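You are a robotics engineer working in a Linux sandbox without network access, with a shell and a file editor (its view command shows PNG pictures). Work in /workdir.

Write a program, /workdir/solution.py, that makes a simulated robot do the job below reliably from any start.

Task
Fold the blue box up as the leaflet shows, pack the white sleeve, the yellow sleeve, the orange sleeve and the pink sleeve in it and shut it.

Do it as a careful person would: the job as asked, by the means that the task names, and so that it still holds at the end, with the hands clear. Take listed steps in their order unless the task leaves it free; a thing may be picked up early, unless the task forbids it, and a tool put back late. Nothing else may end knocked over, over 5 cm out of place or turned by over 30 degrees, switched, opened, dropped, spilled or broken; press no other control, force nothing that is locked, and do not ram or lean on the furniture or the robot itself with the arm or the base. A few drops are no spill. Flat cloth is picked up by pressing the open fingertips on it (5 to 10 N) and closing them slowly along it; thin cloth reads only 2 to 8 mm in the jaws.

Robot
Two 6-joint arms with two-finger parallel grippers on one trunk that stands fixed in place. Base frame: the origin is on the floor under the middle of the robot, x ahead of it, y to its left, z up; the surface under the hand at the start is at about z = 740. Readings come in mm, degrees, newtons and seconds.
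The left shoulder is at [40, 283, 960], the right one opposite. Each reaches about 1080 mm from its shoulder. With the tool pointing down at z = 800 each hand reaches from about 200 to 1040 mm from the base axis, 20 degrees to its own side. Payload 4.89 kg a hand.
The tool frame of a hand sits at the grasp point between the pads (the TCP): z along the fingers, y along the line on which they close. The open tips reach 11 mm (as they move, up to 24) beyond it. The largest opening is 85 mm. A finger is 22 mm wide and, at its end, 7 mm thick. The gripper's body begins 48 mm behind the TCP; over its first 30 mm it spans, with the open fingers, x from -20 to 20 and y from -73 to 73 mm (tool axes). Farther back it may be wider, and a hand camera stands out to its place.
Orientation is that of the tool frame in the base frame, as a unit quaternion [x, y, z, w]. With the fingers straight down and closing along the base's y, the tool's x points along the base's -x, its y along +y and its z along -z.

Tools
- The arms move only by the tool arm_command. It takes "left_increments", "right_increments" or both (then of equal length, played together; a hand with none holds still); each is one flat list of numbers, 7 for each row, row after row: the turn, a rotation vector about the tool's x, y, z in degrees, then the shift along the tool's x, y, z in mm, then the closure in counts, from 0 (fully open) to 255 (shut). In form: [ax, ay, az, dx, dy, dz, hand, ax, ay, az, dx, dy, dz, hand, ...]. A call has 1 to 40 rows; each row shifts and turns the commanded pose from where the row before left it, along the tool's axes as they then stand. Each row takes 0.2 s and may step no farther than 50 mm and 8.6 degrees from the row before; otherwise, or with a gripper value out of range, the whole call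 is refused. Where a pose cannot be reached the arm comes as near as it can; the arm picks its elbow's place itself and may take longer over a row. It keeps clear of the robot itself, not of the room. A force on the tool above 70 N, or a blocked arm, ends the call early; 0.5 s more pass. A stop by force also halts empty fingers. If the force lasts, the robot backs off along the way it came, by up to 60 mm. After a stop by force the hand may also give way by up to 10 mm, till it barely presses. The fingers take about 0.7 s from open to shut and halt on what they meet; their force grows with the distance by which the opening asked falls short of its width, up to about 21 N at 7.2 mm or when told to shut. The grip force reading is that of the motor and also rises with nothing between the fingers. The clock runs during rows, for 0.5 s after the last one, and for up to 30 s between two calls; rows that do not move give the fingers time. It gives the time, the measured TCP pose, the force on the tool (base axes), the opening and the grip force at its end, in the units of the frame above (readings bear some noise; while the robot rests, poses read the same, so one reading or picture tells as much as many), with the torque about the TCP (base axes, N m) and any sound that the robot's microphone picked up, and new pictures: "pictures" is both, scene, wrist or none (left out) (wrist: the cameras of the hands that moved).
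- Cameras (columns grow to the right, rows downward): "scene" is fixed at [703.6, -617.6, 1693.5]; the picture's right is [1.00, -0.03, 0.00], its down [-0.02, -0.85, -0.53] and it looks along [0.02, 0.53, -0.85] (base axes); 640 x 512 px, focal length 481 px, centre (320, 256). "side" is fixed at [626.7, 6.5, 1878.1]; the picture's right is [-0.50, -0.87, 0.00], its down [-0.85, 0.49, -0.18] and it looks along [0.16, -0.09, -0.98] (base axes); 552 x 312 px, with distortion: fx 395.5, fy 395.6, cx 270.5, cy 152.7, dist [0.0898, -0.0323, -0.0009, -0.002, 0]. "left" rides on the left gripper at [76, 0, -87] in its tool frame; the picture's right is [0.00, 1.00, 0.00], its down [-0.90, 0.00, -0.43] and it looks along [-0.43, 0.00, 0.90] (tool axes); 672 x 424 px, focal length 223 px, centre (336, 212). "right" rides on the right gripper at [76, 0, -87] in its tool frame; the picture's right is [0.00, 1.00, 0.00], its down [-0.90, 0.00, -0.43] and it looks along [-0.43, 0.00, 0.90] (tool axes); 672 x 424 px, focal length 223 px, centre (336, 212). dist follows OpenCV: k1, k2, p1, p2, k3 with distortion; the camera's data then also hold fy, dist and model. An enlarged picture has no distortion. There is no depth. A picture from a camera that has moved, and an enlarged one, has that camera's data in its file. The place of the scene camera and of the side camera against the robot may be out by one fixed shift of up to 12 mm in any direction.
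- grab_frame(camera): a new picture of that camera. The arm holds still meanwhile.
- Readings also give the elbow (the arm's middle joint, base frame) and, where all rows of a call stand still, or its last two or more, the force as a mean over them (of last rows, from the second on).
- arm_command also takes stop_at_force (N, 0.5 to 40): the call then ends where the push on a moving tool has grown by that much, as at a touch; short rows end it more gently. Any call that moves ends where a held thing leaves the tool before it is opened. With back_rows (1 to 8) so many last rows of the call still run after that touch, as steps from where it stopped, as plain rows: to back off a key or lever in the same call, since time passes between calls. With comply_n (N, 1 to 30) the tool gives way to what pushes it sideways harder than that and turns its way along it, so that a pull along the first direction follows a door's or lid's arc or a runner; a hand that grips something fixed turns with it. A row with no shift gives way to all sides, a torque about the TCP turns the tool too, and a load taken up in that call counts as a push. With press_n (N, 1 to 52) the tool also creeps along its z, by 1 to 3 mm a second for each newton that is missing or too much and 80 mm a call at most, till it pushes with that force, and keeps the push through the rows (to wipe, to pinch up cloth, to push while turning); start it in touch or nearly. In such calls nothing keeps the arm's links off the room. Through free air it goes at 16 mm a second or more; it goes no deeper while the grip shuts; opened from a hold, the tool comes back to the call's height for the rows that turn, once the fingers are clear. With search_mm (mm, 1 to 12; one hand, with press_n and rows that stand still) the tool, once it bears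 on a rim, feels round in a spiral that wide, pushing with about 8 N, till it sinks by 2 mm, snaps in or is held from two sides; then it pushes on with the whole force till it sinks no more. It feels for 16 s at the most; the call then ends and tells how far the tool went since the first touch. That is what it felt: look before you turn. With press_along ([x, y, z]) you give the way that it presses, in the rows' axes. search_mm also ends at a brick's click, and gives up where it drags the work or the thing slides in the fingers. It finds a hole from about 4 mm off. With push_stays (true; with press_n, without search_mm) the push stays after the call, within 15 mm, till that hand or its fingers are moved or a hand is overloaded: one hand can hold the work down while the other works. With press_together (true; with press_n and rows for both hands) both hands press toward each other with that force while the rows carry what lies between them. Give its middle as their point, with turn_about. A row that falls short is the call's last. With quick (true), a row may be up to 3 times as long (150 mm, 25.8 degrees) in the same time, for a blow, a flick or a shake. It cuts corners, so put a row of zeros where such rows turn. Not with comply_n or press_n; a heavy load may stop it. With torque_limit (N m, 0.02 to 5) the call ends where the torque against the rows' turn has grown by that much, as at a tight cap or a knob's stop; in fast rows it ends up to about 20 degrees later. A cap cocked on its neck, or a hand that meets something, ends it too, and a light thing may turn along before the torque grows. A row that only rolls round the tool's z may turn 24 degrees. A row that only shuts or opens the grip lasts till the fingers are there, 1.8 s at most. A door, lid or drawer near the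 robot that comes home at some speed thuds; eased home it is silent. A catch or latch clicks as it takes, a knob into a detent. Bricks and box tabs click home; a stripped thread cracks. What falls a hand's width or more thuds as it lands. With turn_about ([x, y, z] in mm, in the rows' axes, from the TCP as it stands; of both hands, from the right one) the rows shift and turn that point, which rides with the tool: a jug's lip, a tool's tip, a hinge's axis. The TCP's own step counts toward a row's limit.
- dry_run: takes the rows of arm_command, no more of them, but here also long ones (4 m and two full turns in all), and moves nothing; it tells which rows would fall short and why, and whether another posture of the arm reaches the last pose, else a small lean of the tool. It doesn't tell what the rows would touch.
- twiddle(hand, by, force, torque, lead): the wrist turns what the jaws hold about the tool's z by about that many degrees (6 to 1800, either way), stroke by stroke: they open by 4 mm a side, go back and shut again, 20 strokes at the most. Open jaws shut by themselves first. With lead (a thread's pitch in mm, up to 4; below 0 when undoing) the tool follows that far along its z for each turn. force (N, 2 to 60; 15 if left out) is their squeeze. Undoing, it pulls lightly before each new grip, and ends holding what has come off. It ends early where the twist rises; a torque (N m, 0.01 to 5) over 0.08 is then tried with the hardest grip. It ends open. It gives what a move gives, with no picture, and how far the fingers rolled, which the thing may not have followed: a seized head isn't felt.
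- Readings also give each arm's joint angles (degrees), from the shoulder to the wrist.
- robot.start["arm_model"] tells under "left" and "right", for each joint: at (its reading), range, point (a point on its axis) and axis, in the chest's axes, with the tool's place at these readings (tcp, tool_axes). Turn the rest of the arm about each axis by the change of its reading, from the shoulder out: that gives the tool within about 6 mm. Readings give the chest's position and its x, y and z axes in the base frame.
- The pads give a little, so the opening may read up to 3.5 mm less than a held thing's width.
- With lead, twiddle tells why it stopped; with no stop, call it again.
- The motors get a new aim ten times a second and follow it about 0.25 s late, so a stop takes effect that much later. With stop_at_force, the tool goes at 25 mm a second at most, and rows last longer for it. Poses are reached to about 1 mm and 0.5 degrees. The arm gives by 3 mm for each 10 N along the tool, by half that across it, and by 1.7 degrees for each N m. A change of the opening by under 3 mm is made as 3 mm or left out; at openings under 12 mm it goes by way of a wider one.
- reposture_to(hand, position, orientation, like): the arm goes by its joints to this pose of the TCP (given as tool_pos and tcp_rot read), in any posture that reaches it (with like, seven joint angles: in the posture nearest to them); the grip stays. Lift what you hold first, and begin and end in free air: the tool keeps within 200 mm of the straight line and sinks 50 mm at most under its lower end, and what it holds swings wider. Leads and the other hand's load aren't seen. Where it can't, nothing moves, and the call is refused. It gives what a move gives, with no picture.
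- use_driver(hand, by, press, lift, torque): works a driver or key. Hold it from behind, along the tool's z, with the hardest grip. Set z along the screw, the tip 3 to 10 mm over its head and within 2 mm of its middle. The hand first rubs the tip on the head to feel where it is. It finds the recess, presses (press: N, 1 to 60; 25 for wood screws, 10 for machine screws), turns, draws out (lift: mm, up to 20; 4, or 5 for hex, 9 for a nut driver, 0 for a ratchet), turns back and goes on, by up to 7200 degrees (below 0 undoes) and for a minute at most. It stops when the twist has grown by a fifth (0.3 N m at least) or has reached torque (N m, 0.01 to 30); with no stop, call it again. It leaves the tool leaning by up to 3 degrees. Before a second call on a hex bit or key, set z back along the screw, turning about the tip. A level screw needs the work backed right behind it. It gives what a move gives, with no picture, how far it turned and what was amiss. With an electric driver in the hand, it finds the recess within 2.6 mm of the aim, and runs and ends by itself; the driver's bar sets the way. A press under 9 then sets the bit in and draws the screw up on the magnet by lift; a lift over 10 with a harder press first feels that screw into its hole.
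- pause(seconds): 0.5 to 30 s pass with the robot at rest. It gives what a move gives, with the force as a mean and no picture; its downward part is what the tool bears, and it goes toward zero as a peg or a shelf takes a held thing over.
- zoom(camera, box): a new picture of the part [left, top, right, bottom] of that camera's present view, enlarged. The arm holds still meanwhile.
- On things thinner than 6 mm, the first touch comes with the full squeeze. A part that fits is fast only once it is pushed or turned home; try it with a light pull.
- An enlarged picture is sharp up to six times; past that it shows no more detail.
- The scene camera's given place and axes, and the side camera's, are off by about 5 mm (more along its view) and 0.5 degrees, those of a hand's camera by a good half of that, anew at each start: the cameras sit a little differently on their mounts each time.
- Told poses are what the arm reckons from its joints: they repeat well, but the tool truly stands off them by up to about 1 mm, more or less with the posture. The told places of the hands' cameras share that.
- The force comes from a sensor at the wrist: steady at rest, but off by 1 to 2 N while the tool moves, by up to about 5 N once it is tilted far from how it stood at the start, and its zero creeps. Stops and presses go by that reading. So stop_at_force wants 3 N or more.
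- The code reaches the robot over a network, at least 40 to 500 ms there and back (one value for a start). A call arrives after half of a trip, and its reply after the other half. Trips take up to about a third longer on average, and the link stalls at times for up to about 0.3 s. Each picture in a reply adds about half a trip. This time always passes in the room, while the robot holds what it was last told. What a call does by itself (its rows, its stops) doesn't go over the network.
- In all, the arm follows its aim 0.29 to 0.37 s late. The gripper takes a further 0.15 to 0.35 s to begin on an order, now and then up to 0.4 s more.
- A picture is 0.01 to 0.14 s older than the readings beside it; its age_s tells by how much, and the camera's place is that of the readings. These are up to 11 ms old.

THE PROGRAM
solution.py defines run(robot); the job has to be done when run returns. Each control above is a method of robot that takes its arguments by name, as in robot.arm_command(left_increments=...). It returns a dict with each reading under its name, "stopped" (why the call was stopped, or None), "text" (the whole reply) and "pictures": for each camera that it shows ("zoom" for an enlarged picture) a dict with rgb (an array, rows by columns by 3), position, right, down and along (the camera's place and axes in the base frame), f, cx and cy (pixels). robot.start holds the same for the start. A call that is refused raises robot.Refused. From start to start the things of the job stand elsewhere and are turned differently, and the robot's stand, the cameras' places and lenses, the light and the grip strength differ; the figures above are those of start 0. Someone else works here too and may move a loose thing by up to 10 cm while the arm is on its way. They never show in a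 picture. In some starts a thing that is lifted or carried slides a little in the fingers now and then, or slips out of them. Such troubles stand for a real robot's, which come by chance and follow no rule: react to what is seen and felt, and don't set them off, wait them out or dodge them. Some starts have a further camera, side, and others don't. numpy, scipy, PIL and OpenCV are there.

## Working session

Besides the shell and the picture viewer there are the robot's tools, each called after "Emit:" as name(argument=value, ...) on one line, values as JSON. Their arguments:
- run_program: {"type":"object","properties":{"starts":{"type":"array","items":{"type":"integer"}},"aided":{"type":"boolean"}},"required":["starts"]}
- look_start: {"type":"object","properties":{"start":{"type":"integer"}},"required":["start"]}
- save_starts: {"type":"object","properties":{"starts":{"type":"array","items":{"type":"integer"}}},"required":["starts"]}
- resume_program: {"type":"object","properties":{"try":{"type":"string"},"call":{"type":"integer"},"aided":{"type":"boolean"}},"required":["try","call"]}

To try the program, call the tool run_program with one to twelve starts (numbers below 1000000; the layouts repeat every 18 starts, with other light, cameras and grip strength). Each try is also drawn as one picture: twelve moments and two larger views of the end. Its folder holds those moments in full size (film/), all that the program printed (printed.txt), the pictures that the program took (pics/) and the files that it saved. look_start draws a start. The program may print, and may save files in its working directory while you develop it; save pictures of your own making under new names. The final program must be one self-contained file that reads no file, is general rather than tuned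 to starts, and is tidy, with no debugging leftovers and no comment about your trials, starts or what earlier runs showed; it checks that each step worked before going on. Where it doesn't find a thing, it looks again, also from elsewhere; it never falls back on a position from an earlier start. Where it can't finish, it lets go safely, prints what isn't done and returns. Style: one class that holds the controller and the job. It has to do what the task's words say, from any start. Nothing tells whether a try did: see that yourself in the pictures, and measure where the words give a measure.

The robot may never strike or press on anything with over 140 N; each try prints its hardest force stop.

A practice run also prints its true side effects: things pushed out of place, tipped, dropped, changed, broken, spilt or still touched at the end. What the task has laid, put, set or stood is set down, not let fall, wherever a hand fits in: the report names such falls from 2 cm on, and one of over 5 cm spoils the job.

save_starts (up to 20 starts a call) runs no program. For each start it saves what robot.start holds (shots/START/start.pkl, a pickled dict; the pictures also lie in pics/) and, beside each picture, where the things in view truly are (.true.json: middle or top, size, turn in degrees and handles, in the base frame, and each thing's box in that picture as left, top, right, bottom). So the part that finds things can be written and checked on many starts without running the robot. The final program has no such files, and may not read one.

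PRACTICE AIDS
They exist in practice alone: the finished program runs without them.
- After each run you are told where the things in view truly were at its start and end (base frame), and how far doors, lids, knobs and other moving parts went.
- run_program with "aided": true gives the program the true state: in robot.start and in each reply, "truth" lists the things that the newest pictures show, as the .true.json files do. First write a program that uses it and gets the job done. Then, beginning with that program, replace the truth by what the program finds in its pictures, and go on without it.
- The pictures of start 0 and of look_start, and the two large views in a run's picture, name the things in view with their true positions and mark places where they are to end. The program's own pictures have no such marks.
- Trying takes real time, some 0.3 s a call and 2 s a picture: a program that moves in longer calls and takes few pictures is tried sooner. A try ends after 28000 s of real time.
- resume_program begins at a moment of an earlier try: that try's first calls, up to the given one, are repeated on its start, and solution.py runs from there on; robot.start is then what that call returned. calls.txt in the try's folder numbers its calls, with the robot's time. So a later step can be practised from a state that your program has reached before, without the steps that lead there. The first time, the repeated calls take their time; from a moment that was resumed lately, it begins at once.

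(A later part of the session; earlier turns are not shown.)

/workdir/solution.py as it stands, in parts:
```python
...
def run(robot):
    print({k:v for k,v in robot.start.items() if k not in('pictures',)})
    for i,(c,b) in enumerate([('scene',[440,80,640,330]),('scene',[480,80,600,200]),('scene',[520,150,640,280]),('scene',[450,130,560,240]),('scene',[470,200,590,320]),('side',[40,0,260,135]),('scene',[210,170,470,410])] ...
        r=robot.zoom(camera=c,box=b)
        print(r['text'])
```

View /workdir/runs/002_start0/pics/001_zoom.png

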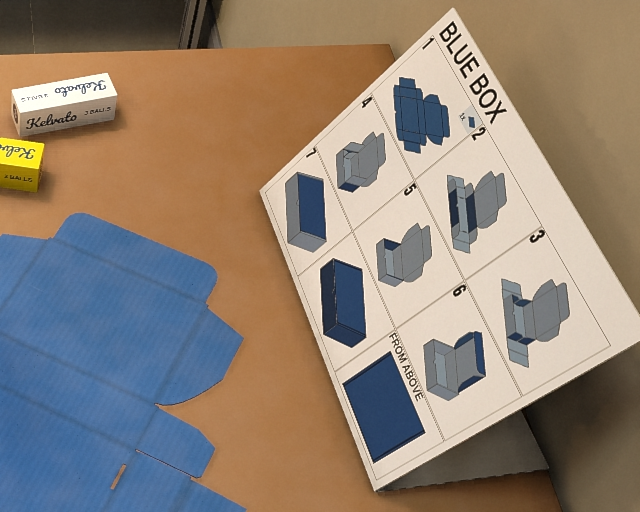

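View /workdir/runs/002_start0/pics/006_zoom.png

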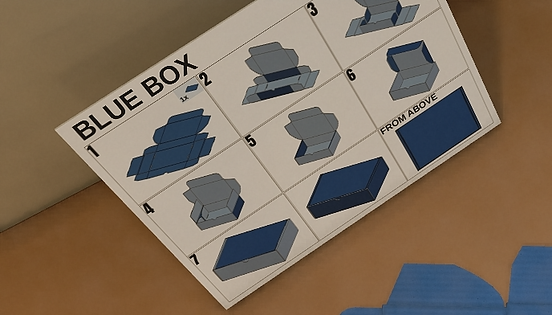

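View /workdir/runs/002_start0/pics/007_zoom.png

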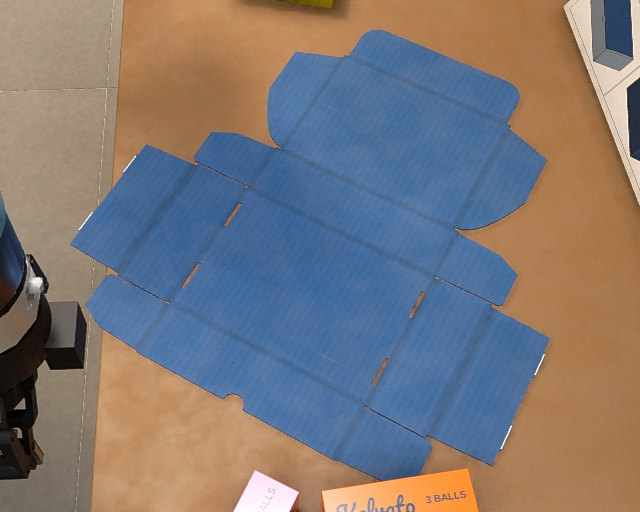

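View /workdir/runs/002_start0/film.png

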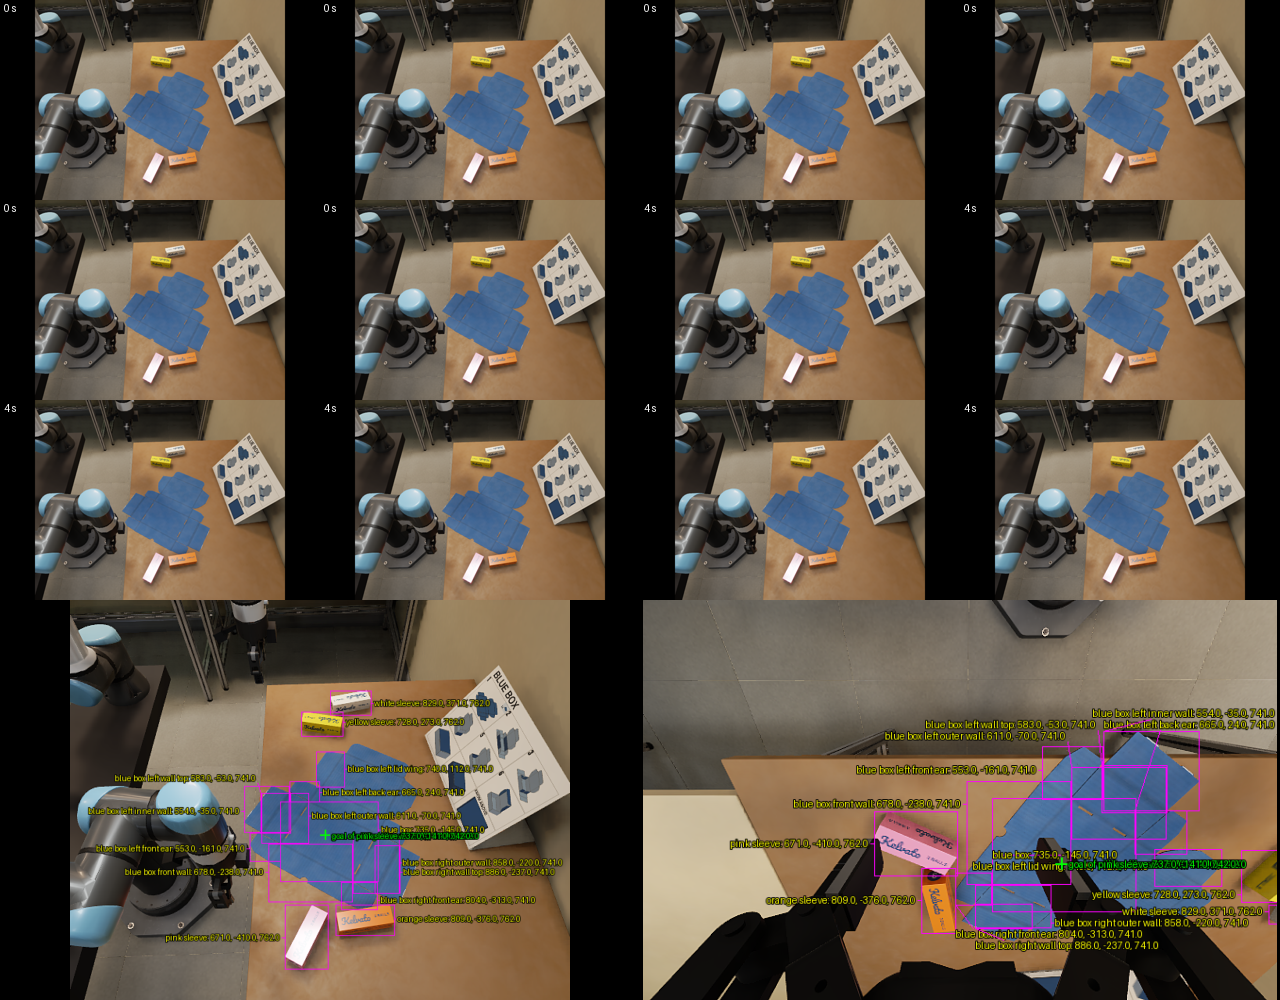

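```bash
cd /workdir; mkdir -p dev; cat > dev/leaf.py <<'E'
import numpy as np, json, cv2
from PIL import Image
d='runs/002_start0/pics/'
def ld(n):
    return np.array(Image.open(d+n+'.png').convert('RGB')), json.load(open(d+n+'.json'))
im,c=ld('001_zoom')
src=np.float32([[455,8],[645,332],[378,490],[260,192]])
W,H=1680,1188
Hm=cv2.getPerspectiveTransform(np.float32([[0,0],[W,0],[W,H],[0,H]]),src)
K=lambda c:np.array([[c['f'],0,c['cx']],[0,c['f'],c['cy']],[0,0,1]])
out=cv2.warpPerspective(im,Hm,(W,H),flags=cv2.WARP_INVERSE_MAP|cv2.INTER_CUBIC)
for n in ['002_zoom','003_zoom','004_zoom','005_zoom']:
    i2,c2=ld(n)
    H2=K(c2)@np.linalg.inv(K(c))@Hm
    o=cv2.warpPerspective(i2,H2,(W,H),flags=cv2.WARP_INVERSE_MAP|cv2.INTER_CUBIC)
    m=cv2.warpPerspective(np.ones(i2.shape[:2],np.uint8),H2,(W,H),flags=cv2.WARP_INVERSE_MAP|cv2.INTER_NEAREST)
    m=cv2.erode(m,np.ones((9,9)))>0
    out[m]=o[m]
Image.fromarray(out).save('dev/leaf.png')
import pickle
ims=[]
for s in range(18):
    st=pickle.load(open(f'shots/{s}/start.pkl','rb'))
    a=st['pictures']['scene']['rgb']; 
    a=cv2.resize(a,(426,341)); cv2.putText(a,str(s),(5,25),0,0.9,(255,255,0),2); ims.append(a)
    t=json.load(open(f'shots/{s}/pics/000_scene.true.json'))['things']
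    print(s,list(st['pictures']),st['pictures']['scene']['rgb'].shape,st['pictures']['scene']['position'],st['left_tool_pos'],st['right_tool_pos'],st['chest position'])
    for x in t:
        if 'size' in x: print('    ',x['name'],x.get('centre',x.get('top')),x['size'],x['yaw'])
Image.fromarray(np.vstack([np.hstack(ims[i*3:i*3+3]) for i in range(3)])).save('dev/all1.png')
Image.fromarray(np.vstack([np.hstack(ims[9+i*3:9+i*3+3]) for i in range(3)])).save('dev/all2.png')
E
python3 dev/leaf.py
```

```text
0 ['scene', 'right', 'left', 'side'] (512, 640, 3) [ 703.6 -617.6 1693.5] [564.2, 211.0, 1042.3] [525.1, -337.8, 972.6] [-0.0, -0.0, 959.9]
     blue box [735.0, -145.0, 741.0] [226.0, 157.0, 2.0] -31.0
     white sleeve [829.0, 371.0, 762.0] [132.0, 44.0, 44.0] -168.0
     blue box inside [737.0, -141.0, 742.0] [187.0, 131.0] -31.0
     yellow sleeve [728.0, 273.0, 762.0] [132.0, 44.0, 44.0] 167.0
     orange sleeve [809.0, -376.0, 762.0] [132.0, 44.0, 44.0] 7.0
     pink sleeve [671.0, -410.0, 762.0] [132.0, 44.0, 44.0] 61.0
1 ['scene', 'right', 'left', 'side'] (512, 640, 3) [ 562.8  625.8 1666.2] [537.1, 160.0, 1040.1] [654.7, -348.1, 1009.5] [0.2, -0.0, 959.9]
     blue box [683.0, -57.0, 741.0] [226.0, 157.0, 2.0] -64.0
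     white sleeve [658.0, 250.0, 762.0] [132.0, 44.0, 44.0] -9.0
     blue box inside [687.0, -55.0, 742.0] [187.0, 131.0] -64.0
     yellow sleeve [753.0, 438.0, 762.0] [132.0, 44.0, 44.0] 105.0
     orange sleeve [713.0, -406.0, 762.0] [132.0, 44.0, 44.0] 3.0
     pink sleeve [686.0, -511.0, 762.0] [132.0, 44.0, 44.0] 46.0
2 ['scene', 'right', 'left', 'side'] (512, 640, 3) [ 600.   757.3 1625.7] [620.0, 259.4, 1070.8] [577.3, -204.9, 1055.2] [-0.1, 0.1, 960.0]
     blue box [623.0, 31.0, 741.0] [226.0, 157.0, 2.0] -74.0
     white sleeve [796.0, 416.0, 762.0] [132.0, 44.0, 44.0] -29.0
     blue box inside [627.0, 32.0, 742.0] [187.0, 131.0] -74.0
     yellow sleeve [652.0, 505.0, 762.0] [132.0, 44.0, 44.0] -111.0
     orange sleeve [562.0, -362.0, 762.0] [132.0, 44.0, 44.0] 134.0
     pink sleeve [769.0, -318.0, 762.0] [132.0, 44.0, 44.0] 135.0
3 ['scene', 'right', 'left', 'side'] (512, 640, 3) [ 527.   815.6 1474.4] [629.7, 173.3, 1073.5] [592.2, -308.7, 984.2] [-0.0, 0.1, 960.0]
     blue box [682.0, -28.0, 741.0] [226.0, 157.0, 2.0] -140.0
     white sleeve [601.0, 242.0, 762.0] [132.0, 44.0, 44.0] 55.0
     blue box inside [685.0, -31.0, 742.0] [187.0, 131.0] -140.0
     yellow sleeve [661.0, 439.0, 762.0] [132.0, 44.0, 44.0] 72.0
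     orange sleeve [590.0, -322.0, 762.0] [132.0, 44.0, 44.0] -10.0
     pink sleeve [627.0, -528.0, 762.0] [132.0, 44.0, 44.0] -110.0
4 ['scene', 'right', 'left', 'side'] (512, 640, 3) [ 584.1 -739.2 1533.6] [713.5, 314.5, 992.2] [550.5, -287.7, 978.9] [-0.2, 0.1, 959.9]
     blue box [666.0, -45.0, 741.0] [226.0, 157.0, 2.0] -60.0
     white sleeve [790.0, 300.0, 762.0] [132.0, 44.0, 44.0] -41.0
     blue box inside [670.0, -43.0, 742.0] [187.0, 131.0] -60.0
     yellow sleeve [686.0, 462.0, 762.0] [132.0, 44.0, 44.0] -94.0
     orange sleeve [564.0, -333.0, 762.0] [132.0, 44.0, 44.0] -139.0
     pink sleeve [725.0, -433.0, 762.0] [132.0, 44.0, 44.0] -94.0
5 ['scene', 'right', 'left', 'side'] (512, 640, 3) [1011.1 -898.3 1733.1] [593.0, 439.0, 1065.0] [553.1, -90.8, 1028.1] [-0.1, 0.2, 960.1]
     blue box [604.0, 97.0, 741.0] [226.0, 157.0, 2.0] -142.0
     white sleeve [547.0, 415.0, 762.0] [132.0, 44.0, 44.0] -153.0
     blue box inside [607.0, 94.0, 742.0] [187.0, 131.0] -142.0
     yellow sleeve [657.0, 568.0, 762.0] [132.0, 44.0, 44.0] 117.0
     orange sleeve [558.0, -235.0, 762.0] [132.0, 44.0, 44.0] -13.0
     pink sleeve [578.0, -366.0, 762.0] [132.0, 44.0, 44.0] 175.0
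6 ['scene', 'right', 'left', 'side'] (512, 640, 3) [ 534.4 -623.6 1674.2] [652.1, 290.5, 985.9] [511.8, -228.4, 1014.1] [0.0, -0.0, 960.0]
     blue box [715.0, 67.0, 741.0] [226.0, 157.0, 2.0] -126.0
     white sleeve [620.0, 363.0, 762.0] [132.0, 44.0, 44.0] -121.0
     blue box inside [718.0, 64.0, 742.0] [187.0, 131.0] -126.0
     yellow sleeve [776.0, 430.0, 762.0] [132.0, 44.0, 44.0] 32.0
     orange sleeve [783.0, -313.0, 762.0] [132.0, 44.0, 44.0] 108.0
     pink sleeve [647.0, -430.0, 762.0] [132.0, 44.0, 44.0] -101.0
7 ['scene', 'right', 'left', 'side'] (512, 640, 3) [ 592.1 -634.9 1671.6] [510.5, 231.7, 1010.5] [532.7, -174.2, 1022.8] [-0.1, 0.0, 960.1]
     blue box [707.0, 81.0, 741.0] [226.0, 157.0, 2.0] -103.0
     white sleeve [626.0, 460.0, 762.0] [132.0, 44.0, 44.0] 96.0
     blue box inside [711.0, 80.0, 742.0] [187.0, 131.0] -103.0
     yellow sleeve [771.0, 541.0, 762.0] [132.0, 44.0, 44.0] -110.0
     orange sleeve [690.0, -264.0, 762.0] [132.0, 44.0, 44.0] 149.0
     pink sleeve [633.0, -399.0, 762.0] [132.0, 44.0, 44.0] -166.0
8 ['scene', 'right', 'left', 'side'] (512, 640, 3) [ -65.8 -817.6 2262. ] [538.7, 304.1, 1018.2] [647.5, -240.4, 976.6] [-0.0, 0.1, 960.0]
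     blue box [671.0, 0.0, 741.0] [226.0, 157.0, 2.0] -87.0
     white sleeve [679.0, 360.0, 762.0] [132.0, 44.0, 44.0] -13.0
     blue box inside [675.0, 0.0, 742.0] [187.0, 131.0] -87.0
     yellow sleeve [693.0, 509.0, 762.0] [132.0, 44.0, 44.0] 131.0
     orange sleeve [642.0, -288.0, 763.0] [132.0, 44.0, 44.0] -95.0
     pink sleeve [668.0, -463.0, 762.0] [132.0, 44.0, 44.0] 145.0
9 ['scene', 'right', 'left', 'side'] (512, 640, 3) [ 577.3  795.8 1588.9] [527.0, 352.4, 1079.4] [544.1, -135.5, 1044.1] [0.1, 0.0, 960.0]
     blue box [679.0, 78.0, 741.0] [226.0, 157.0, 2.0] -73.0
     white sleeve [864.0, 447.0, 762.0] [132.0, 44.0, 44.0] -123.0
     blue box inside [683.0, 79.0, 742.0] [187.0, 131.0] -73.0
     yellow sleeve [688.0, 434.0, 762.0] [132.0, 44.0, 44.0] -12.0
     orange sleeve [734.0, -260.0, 762.0] [132.0, 44.0, 44.0] -132.0
     pink sleeve [576.0, -350.0, 762.0] [132.0, 44.0, 44.0] -8.0
10 ['scene', 'right', 'left', 'side'] (512, 640, 3) [ 589.8  766.8 1513.1] [670.7, 149.6, 1003.2] [566.5, -339.2, 984.1] [-0.0, -0.1, 960.1]
     blue box [656.0, -57.0, 741.0] [226.0, 157.0, 2.0] -142.0
     white sleeve [620.0, 231.0, 762.0] [132.0, 44.0, 44.0] 56.0
     blue box inside [659.0, -60.0, 742.0] [187.0, 131.0] -142.0
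     yellow sleeve [562.0, 367.0, 762.0] [132.0, 44.0, 44.0] 153.0
     orange sleeve [525.0, -336.0, 762.0] [132.0, 44.0, 44.0] -60.0
     pink sleeve [640.0, -444.0, 762.0] [132.0, 44.0, 44.0] 178.0
11 ['scene', 'right', 'left', 'side'] (512, 640, 3) [  237.7 -1169.5  1621.7] [658.2, 173.0, 972.4] [527.6, -316.6, 1043.4] [-0.2, -0.0, 960.1]
     blue box [599.0, -117.0, 741.0] [226.0, 157.0, 2.0] -67.0
     white sleeve [745.0, 211.0, 762.0] [132.0, 44.0, 44.0] -31.0
     blue box inside [603.0, -115.0, 742.0] [187.0, 131.0] -67.0
     yellow sleeve [546.0, 318.0, 762.0] [132.0, 44.0, 44.0] 101.0
     orange sleeve [839.0, -427.0, 762.0] [132.0, 44.0, 44.0] 90.0
     pink sleeve [620.0, -539.0, 762.0] [132.0, 44.0, 44.0] 35.0
12 ['scene', 'right', 'left', 'side'] (512, 640, 3) [ 994.3  534.5 1667. ] [591.6, 148.0, 1018.1] [549.1, -307.3, 987.7] [-0.0, 0.0, 960.0]
     blue box [593.0, -77.0, 741.0] [226.0, 157.0, 2.0] -94.0
     white sleeve [578.0, 262.0, 762.0] [132.0, 44.0, 44.0] 146.0
     blue box inside [597.0, -77.0, 742.0] [187.0, 131.0] -94.0
     yellow sleeve [616.0, 400.0, 762.0] [132.0, 44.0, 44.0] 50.0
     orange sleeve [591.0, -369.0, 762.0] [132.0, 44.0, 44.0] -10.0
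     pink sleeve [614.0, -510.0, 762.0] [132.0, 44.0, 44.0] 166.0
13 ['scene', 'right', 'left', 'side'] (512, 640, 3) [ 675.8 -781.4 1639.7] [618.9, 250.1, 1060.3] [537.9, -273.1, 1003.5] [-0.1, 0.1, 959.9]
     blue box [654.0, -51.0, 741.0] [226.0, 157.0, 2.0] -90.0
     white sleeve [690.0, 271.0, 762.0] [132.0, 44.0, 44.0] -16.0
     blue box inside [658.0, -51.0, 742.0] [187.0, 131.0] -90.0
     yellow sleeve [832.0, 389.0, 762.0] [132.0, 44.0, 44.0] -39.0
     orange sleeve [627.0, -344.0, 762.0] [132.0, 44.0, 44.0] -8.0
     pink sleeve [670.0, -542.0, 762.0] [132.0, 44.0, 44.0] -53.0
14 ['scene', 'right', 'left', 'side'] (512, 640, 3) [ 390.8  762.1 1434.5] [631.8, 166.1, 974.7] [641.8, -444.1, 1046.4] [0.0, 0.2, 959.9]
     blue box [587.0, -99.0, 741.0] [226.0, 157.0, 2.0] -63.0
     white sleeve [670.0, 238.0, 762.0] [132.0, 44.0, 44.0] 2.0
     blue box inside [590.0, -97.0, 742.0] [187.0, 131.0] -63.0
     yellow sleeve [552.0, 376.0, 762.0] [132.0, 44.0, 44.0] -15.0
     orange sleeve [554.0, -431.0, 762.0] [132.0, 44.0, 44.0] -6.0
     pink sleeve [580.0, -545.0, 762.0] [132.0, 44.0, 44.0] -14.0
15 ['scene', 'right', 'left', 'side'] (512, 640, 3) [ 155.3 -646.3 2035.2] [541.6, 144.3, 1062.1] [630.9, -321.4, 1010.4] [0.3, -0.1, 960.0]
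     blue box [678.0, -62.0, 741.0] [226.0, 157.0, 2.0] -61.0
     white sleeve [703.0, 259.0, 762.0] [132.0, 44.0, 44.0] -179.0
     blue box inside [682.0, -60.0, 742.0] [187.0, 131.0] -61.0
     yellow sleeve [643.0, 444.0, 762.0] [132.0, 44.0, 44.0] -112.0
     orange sleeve [738.0, -374.0, 762.0] [132.0, 44.0, 44.0] 13.0
     pink sleeve [741.0, -545.0, 762.0] [132.0, 44.0, 44.0] 171.0
16 ['scene', 'right', 'left', 'side'] (512, 640, 3) [-439.3 1322.7 2270.2] [620.8, 251.3, 1078.6] [584.5, -175.8, 1077.6] [-0.1, 0.1, 960.1]
     blue box [597.0, 43.0, 741.0] [226.0, 157.0, 2.0] -62.0
     white sleeve [510.0, 377.0, 762.0] [132.0, 44.0, 44.0] 119.0
     blue box inside [600.0, 45.0, 742.0] [187.0, 131.0] -62.0
     yellow sleeve [789.0, 350.0, 762.0] [132.0, 44.0, 44.0] -161.0
     orange sleeve [771.0, -259.0, 762.0] [132.0, 44.0, 44.0] 179.0
     pink sleeve [621.0, -373.0, 762.0] [132.0, 44.0, 44.0] -124.0
17 ['scene', 'right', 'left', 'side'] (512, 640, 3) [  38.3 1112.3 1987.8] [673.0, 284.5, 1043.1] [594.5, -331.3, 1038.9] [-0.1, -0.0, 960.0]
     blue box [698.0, -57.0, 741.0] [226.0, 157.0, 2.0] -80.0
     white sleeve [622.0, 271.0, 762.0] [132.0, 44.0, 44.0] 19.0
     blue box inside [702.0, -56.0, 742.0] [187.0, 131.0] -80.0
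     yellow sleeve [764.0, 364.0, 762.0] [132.0, 44.0, 44.0] 99.0
     orange sleeve [682.0, -330.0, 762.0] [132.0, 44.0, 44.0] 178.0
     pink sleeve [665.0, -453.0, 762.0] [132.0, 44.0, 44.0] 40.0
```

View /workdir/dev/leaf.png

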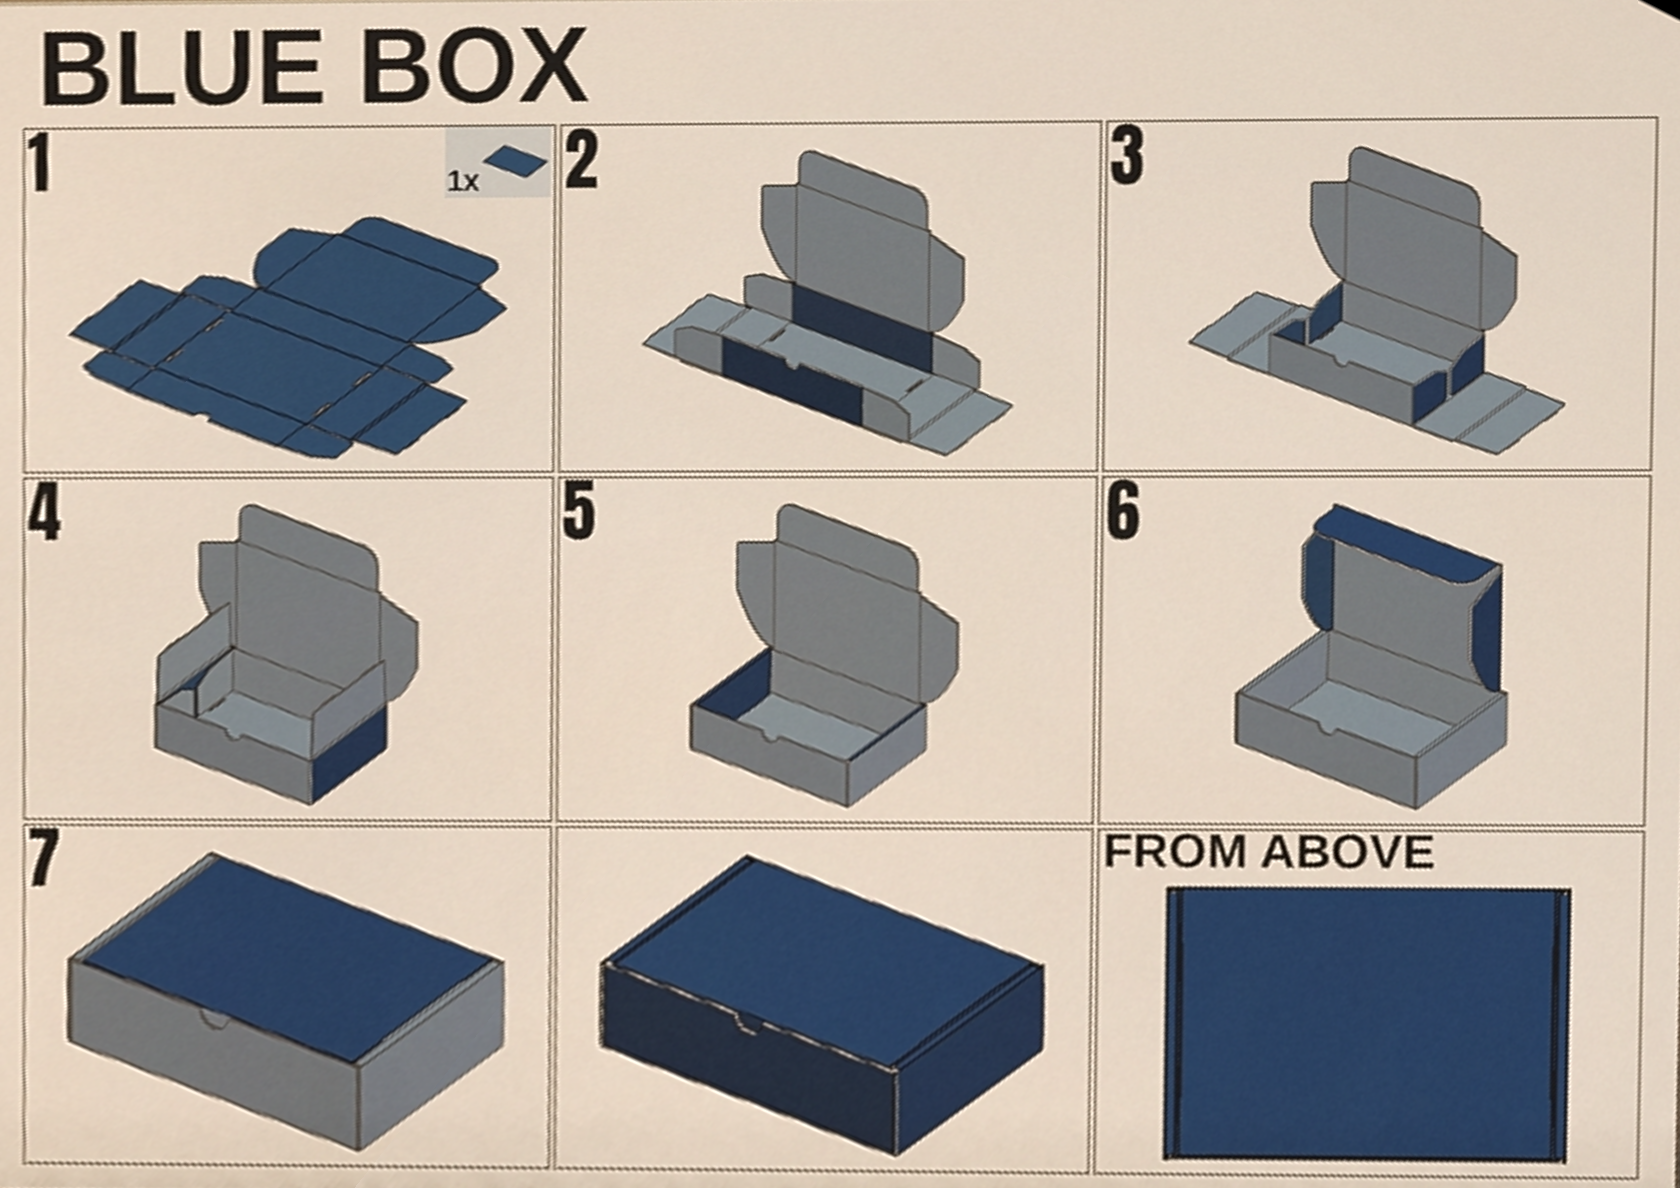

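View /workdir/dev/all1.png

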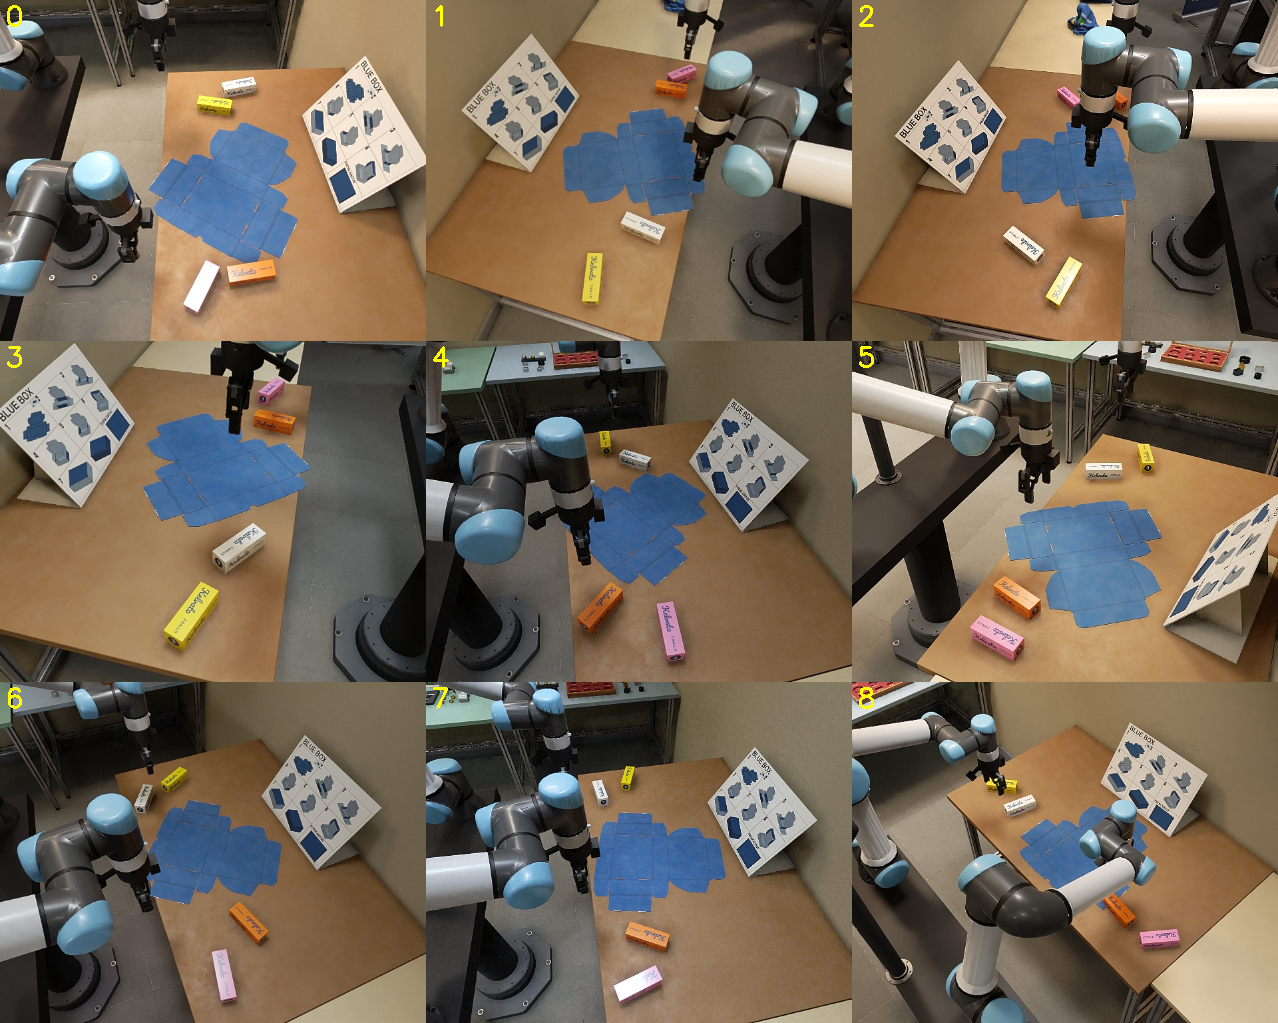

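View /workdir/dev/all2.png

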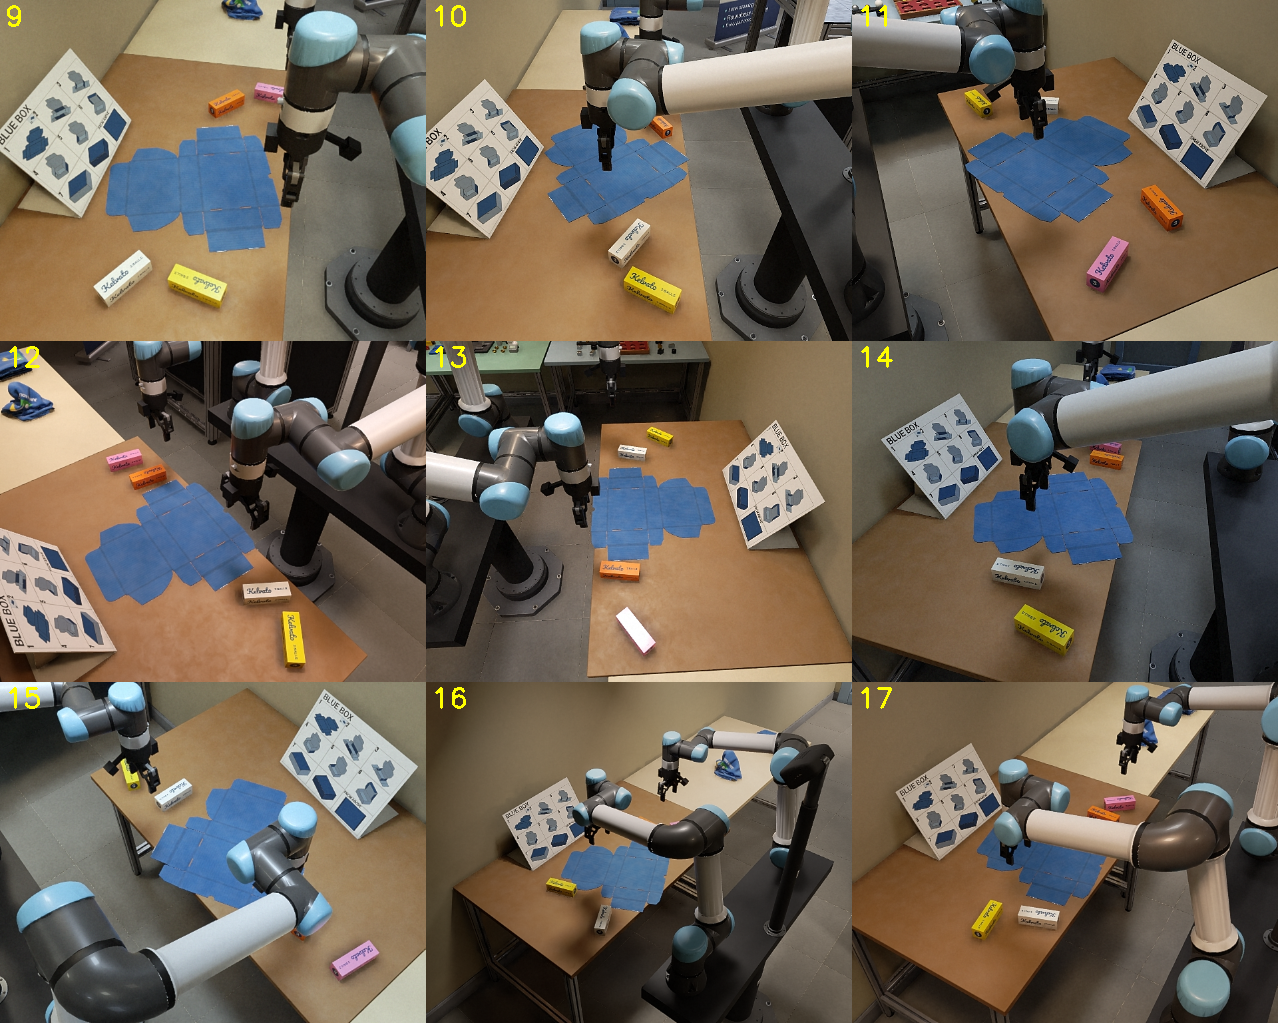

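```bash
cd /workdir; cat > dev/geo.py <<'E'
import numpy as np, json, cv2, pickle, collections
from PIL import Image
D=collections.defaultdict(list)
for s in range(18):
    T={}
    for c in ['scene','left','right','side']:
        for x in json.load(open(f'shots/{s}/pics/000_{c}.true.json'))['things']: T[x['name']]=x
    b=T['blue box']; a=np.radians(b['yaw']); R=np.array([[np.cos(a),np.sin(a),0],[-np.sin(a),np.cos(a),0],[0,0,1]]); c=np.array(b['centre'])
    for n,x in T.items():
        if 'pivot' in x:
            D[n].append(np.r_[R@(x['centre']-c),R@(x['pivot']-c),R@x['axis'],R@(x['handles'][0]-c) if 'handles' in x else np.zeros(3),x['shut_open'],x['now']])
    print(s,[n for n in T if 'blue' not in n and 'sleeve' not in n],len(T))
np.set_printoptions(precision=1,suppress=True,linewidth=200)
for n,v in D.items(): print(n,len(v),np.mean(v,0))
im=np.array(Image.open('runs/002_start0/pics/007_zoom.png').convert('RGB')); c=json.load(open('runs/002_start0/pics/007_zoom.json'))
a=np.radians(-31.3); S=2.5
u,v=np.meshgrid(np.arange(-260,260,1/S),np.arange(370,-170,-1/S))
P=np.stack([735+u*np.cos(a)-v*np.sin(a),-145+u*np.sin(a)+v*np.cos(a),742+0*u],-1)-c['position']
z=P@c['along']; X=c['cx']+c['f']*(P@c['right'])/z; Y=c['cy']+c['f']*(P@c['down'])/z
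o=cv2.remap(im,X.astype('f'),Y.astype('f'),cv2.INTER_CUBIC)
for k in range(-250,260,50):
    x=int((k+260)*S); cv2.line(o,(x,0),(x,15),(255,255,0),1); cv2.putText(o,str(k),(x-15,30),0,.5,(255,255,0),1)
for k in range(-150,370,50):
    y=int((370-k)*S); cv2.line(o,(0,y),(15,y),(255,255,0),1); cv2.putText(o,str(k),(20,y+5),0,.5,(255,255,0),1)
Image.fromarray(o).save('dev/rect.png')
E
python3 dev/geo.py; pip list 2>/dev/null
```

```text
0 [] 16
1 [] 16
2 [] 16
3 [] 16
4 [] 16
5 [] 16
6 [] 16
7 [] 16
8 [] 16
9 [] 16
10 [] 16
11 [] 16
12 [] 16
13 [] 16
14 [] 16
15 [] 16
16 [] 16
17 [] 16
blue box left front ear 14 [-146.8 -107.8    0.  -111.1 -109.8    0.     0.     1.     0.  -177.6 -103.8    0.    90.     0.     0. ]
blue box front wall 12 [  -0.2 -109.2    0.    -0.   -78.3    0.    -1.    -0.     0.     0.     0.     0.    90.     0.     0. ]
blue box left lid wing 6 [-128.3  222.1    0.  -104.5  217.4    0.     0.     1.     0.  -150.3  240.     0.    90.     0.     0. ]
blue box right front ear 17 [ 146.6 -108.2    0.   110.8 -110.2    0.    -0.    -1.     0.   177.4 -104.2    0.    90.     0.     0. ]
blue box left outer wall 16 [-144.6    0.3    0.  -113.3    0.3    0.     0.     1.     0.     0.     0.     0.    90.     0.     0. ]
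blue box left back ear 11 [-146.5  108.2    0.  -110.7  110.3    0.     0.     1.     0.  -177.3  104.4    0.    90.     0.     0. ]
blue box left wall top 16 [-177.7    0.4    0.  -175.2    0.3    0.     0.     1.     0.     0.     0.     0.    90.     0.     0. ]
blue box left inner wall 16 [-210.8    0.4    0.  -180.1    0.3    0.     0.     1.     0.  -233.4    0.4    0.    90.     0.     0. ]
blue box right outer wall 17 [144.5  -0.2   0.  113.2  -0.1   0.   -0.   -1.    0.    0.    0.    0.   90.    0.    0. ]
blue box right wall top 17 [177.7  -0.2   0.  175.2  -0.1   0.   -0.   -1.    0.    0.    0.    0.   90.    0.    0. ]
blue box right inner wall 17 [210.5  -0.2   0.  180.2  -0.1   0.   -0.   -1.    0.  233.5  -0.3   0.   90.    0.    0. ]
blue box right back ear 8 [146.6 107.9   0.  110.9 110.1   0.   -0.   -1.    0.  177.6 103.8   0.   90.    0.    0. ]
blue box right lid wing 3 [129.1 221.6   0.  105.4 217.1   0.   -0.   -1.    0.  151.5 239.5   0.   90.    0.    0. ]
blue box back wall 4 [  0.1 109.6   0.    0.2  78.3   0.    1.   -0.    0.    0.    0.    0.   90.    0.    0. ]
blue box lid 4 [  0.4 217.9   0.    0.1 140.5   0.    1.   -0.    0.    0.    0.    0.   90.    0.    0. ]
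blue box tuck flap 2 [  0.4 323.2   0.    0.9 294.9   0.    1.   -0.    0.    0.7 343.2   0.   90.    0.    0. ]
```

View /workdir/dev/rect.png

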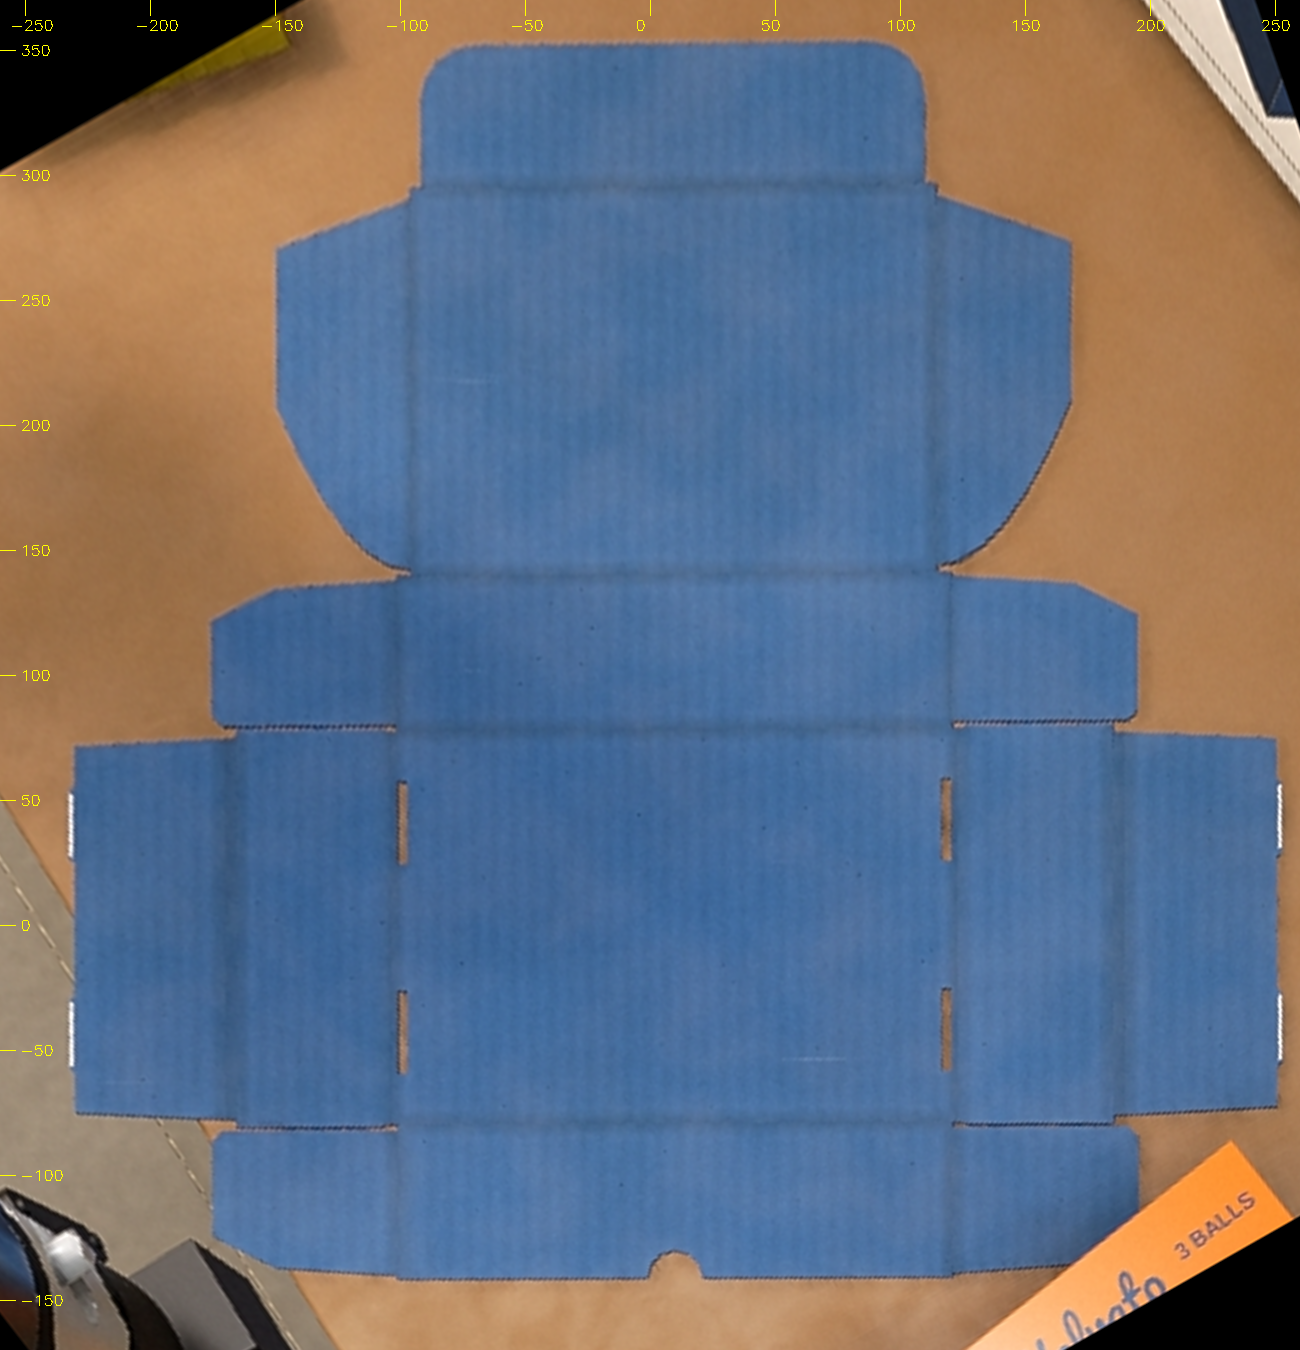

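```bash
cd /workdir; cat > dev/topview.py <<'E'
import numpy as np, json, cv2, pickle
from PIL import Image
def proj(c,P):
    P=P-np.array(c['position']); z=P@c['along']; x=(P@c['right'])/z; y=(P@c['down'])/z
    if 'dist' in c and c['dist'] is not None:
        k1,k2,p1,p2,k3=c['dist']; r=x*x+y*y; g=1+k1*r+k2*r*r+k3*r**3
        x,y=x*g+2*p1*x*y+p2*(r+2*x*x),y*g+p1*(r+2*y*y)+2*p2*x*y
    return c['cx']+c['f']*x,c['cy']+c.get('fy',c['f'])*y
ims=[]
for s in range(18):
    st=pickle.load(open(f'shots/{s}/start.pkl','rb'))
    c=st['pictures']['side']
    if s<2: print({k:v for k,v in c.items() if k!='rgb'}, st.keys())
    print(s,c['rgb'].shape,np.round(c['position']),round(c['f']),round(st['pictures']['scene']['f']),[ (round(st['pictures'][h]['f']),st['pictures'][h]['rgb'].shape) for h in ('left','right')])
    y,x=np.meshgrid(np.arange(800,-800,-4.),np.arange(1400,300,-4.))
    X,Y=proj(c,np.stack([x,y,740+0*x],-1))
    o=cv2.remap(c['rgb'],X.astype('f'),Y.astype('f'),cv2.INTER_LINEAR)
    for k in (400,500,600,1000,1200): cv2.line(o,(0,(1400-k)//4),(400,(1400-k)//4),(0,255,0),1)
    cv2.line(o,(200,0),(200,275),(0,255,0),1)
    cv2.putText(o,str(s),(5,25),0,0.9,(255,255,0),2); ims.append(o)
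ims+= [0*o]*2
Image.fromarray(np.vstack([np.hstack(ims[i*4:i*4+4]) for i in range(5)])).save('dev/top.png')
E
python3 dev/topview.py
```

```text
{'position': array([ 626.7,    6.5, 1878.1]), 'right': array([-0.4965, -0.868 ,  0.    ]), 'down': array([-0.8538,  0.4884, -0.1802]), 'along': array([ 0.1564, -0.0895, -0.9836]), 'f': 395.5, 'cx': 270.5, 'cy': 152.7, 'fy': 395.6, 'dist': array([ 0.0898, -0.0323, -0.0009, -0.002 ,  0.    ]), 'model': 'radial', 'age_s': 0.069} dict_keys(['stopped', 'text', 'time_s', 'left_tool_pos', 'left_tcp_rot', 'left_contact_force', 'left_torque', 'left_grip_width', 'left_grip_force', 'left_joint angles', 'left_elbow', 'right_tool_pos', 'right_tcp_rot', 'right_contact_force', 'right_torque', 'right_grip_width', 'right_grip_force', 'right_joint angles', 'right_elbow', 'chest position', 'chest axes', 'pictures', 'arm_model'])
0 (312, 552, 3) [ 627.    6. 1878.] 396 481 [(223, (424, 672, 3)), (223, (424, 672, 3))]
{'position': array([ 615.7, -229.7, 1904.3]), 'right': array([ 0.9596, -0.2815,  0.    ]), 'down': array([-0.274 , -0.9341, -0.2289]), 'along': array([ 0.0644,  0.2196, -0.9735]), 'f': 211.2, 'cx': 270.5, 'cy': 152.7, 'fy': 211.2, 'dist': array([ 0.0898, -0.0323, -0.0009, -0.002 ,  0.    ]), 'model': 'radial', 'age_s': 0.093} dict_keys(['stopped', 'text', 'time_s', 'left_tool_pos', 'left_tcp_rot', 'left_contact_force', 'left_torque', 'left_grip_width', 'left_grip_force', 'left_joint angles', 'left_elbow', 'right_tool_pos', 'right_tcp_rot', 'right_contact_force', 'right_torque', 'right_grip_width', 'right_grip_force', 'right_joint angles', 'right_elbow', 'chest position', 'chest axes', 'pictures', 'arm_model'])
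1 (312, 552, 3) [ 616. -230. 1904.] 211 458 [(223, (424, 672, 3)), (223, (424, 672, 3))]
2 (312, 552, 3) [ 239. -165. 2147.] 420 433 [(223, (424, 672, 3)), (223, (424, 672, 3))]
3 (312, 552, 3) [ 403. -510. 2190.] 310 575 [(223, (424, 672, 3)), (223, (424, 672, 3))]
4 (312, 552, 3) [ 542.  -72. 1879.] 321 450 [(223, (424, 672, 3)), (223, (424, 672, 3))]
5 (312, 552, 3) [ 443.  108. 1898.] 249 686 [(223, (424, 672, 3)), (223, (424, 672, 3))]
6 (312, 552, 3) [ 448. -271. 2206.] 420 446 [(223, (424, 672, 3)), (223, (424, 672, 3))]
7 (312, 552, 3) [ 576.  464. 1888.] 253 446 [(223, (424, 672, 3)), (223, (424, 672, 3))]
8 (312, 552, 3) [ 573.  -15. 1932.] 366 703 [(223, (424, 672, 3)), (223, (424, 672, 3))]
9 (312, 552, 3) [ 409.   64. 2235.] 420 556 [(223, (424, 672, 3)), (223, (424, 672, 3))]
10 (312, 552, 3) [ 492.   45. 1894.] 220 504 [(223, (424, 672, 3)), (223, (424, 672, 3))]
11 (312, 552, 3) [ 476. -264. 1880.] 219 703 [(223, (424, 672, 3)), (223, (424, 672, 3))]
12 (312, 552, 3) [ 435. -319. 1850.] 254 514 [(223, (424, 672, 3)), (223, (424, 672, 3))]
13 (312, 552, 3) [ 626. -134. 1917.] 335 417 [(223, (424, 672, 3)), (223, (424, 672, 3))]
14 (312, 552, 3) [ 172. -119. 2206.] 420 492 [(223, (424, 672, 3)), (223, (424, 672, 3))]
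15 (312, 552, 3) [1115.  -17. 1908.] 352 696 [(223, (424, 672, 3)), (223, (424, 672, 3))]
16 (312, 552, 3) [ 469. -208. 1813.] 382 703 [(223, (424, 672, 3)), (223, (424, 672, 3))]
17 (312, 552, 3) [ 615. -139. 1882.] 233 703 [(223, (424, 672, 3)), (223, (424, 672, 3))]
```

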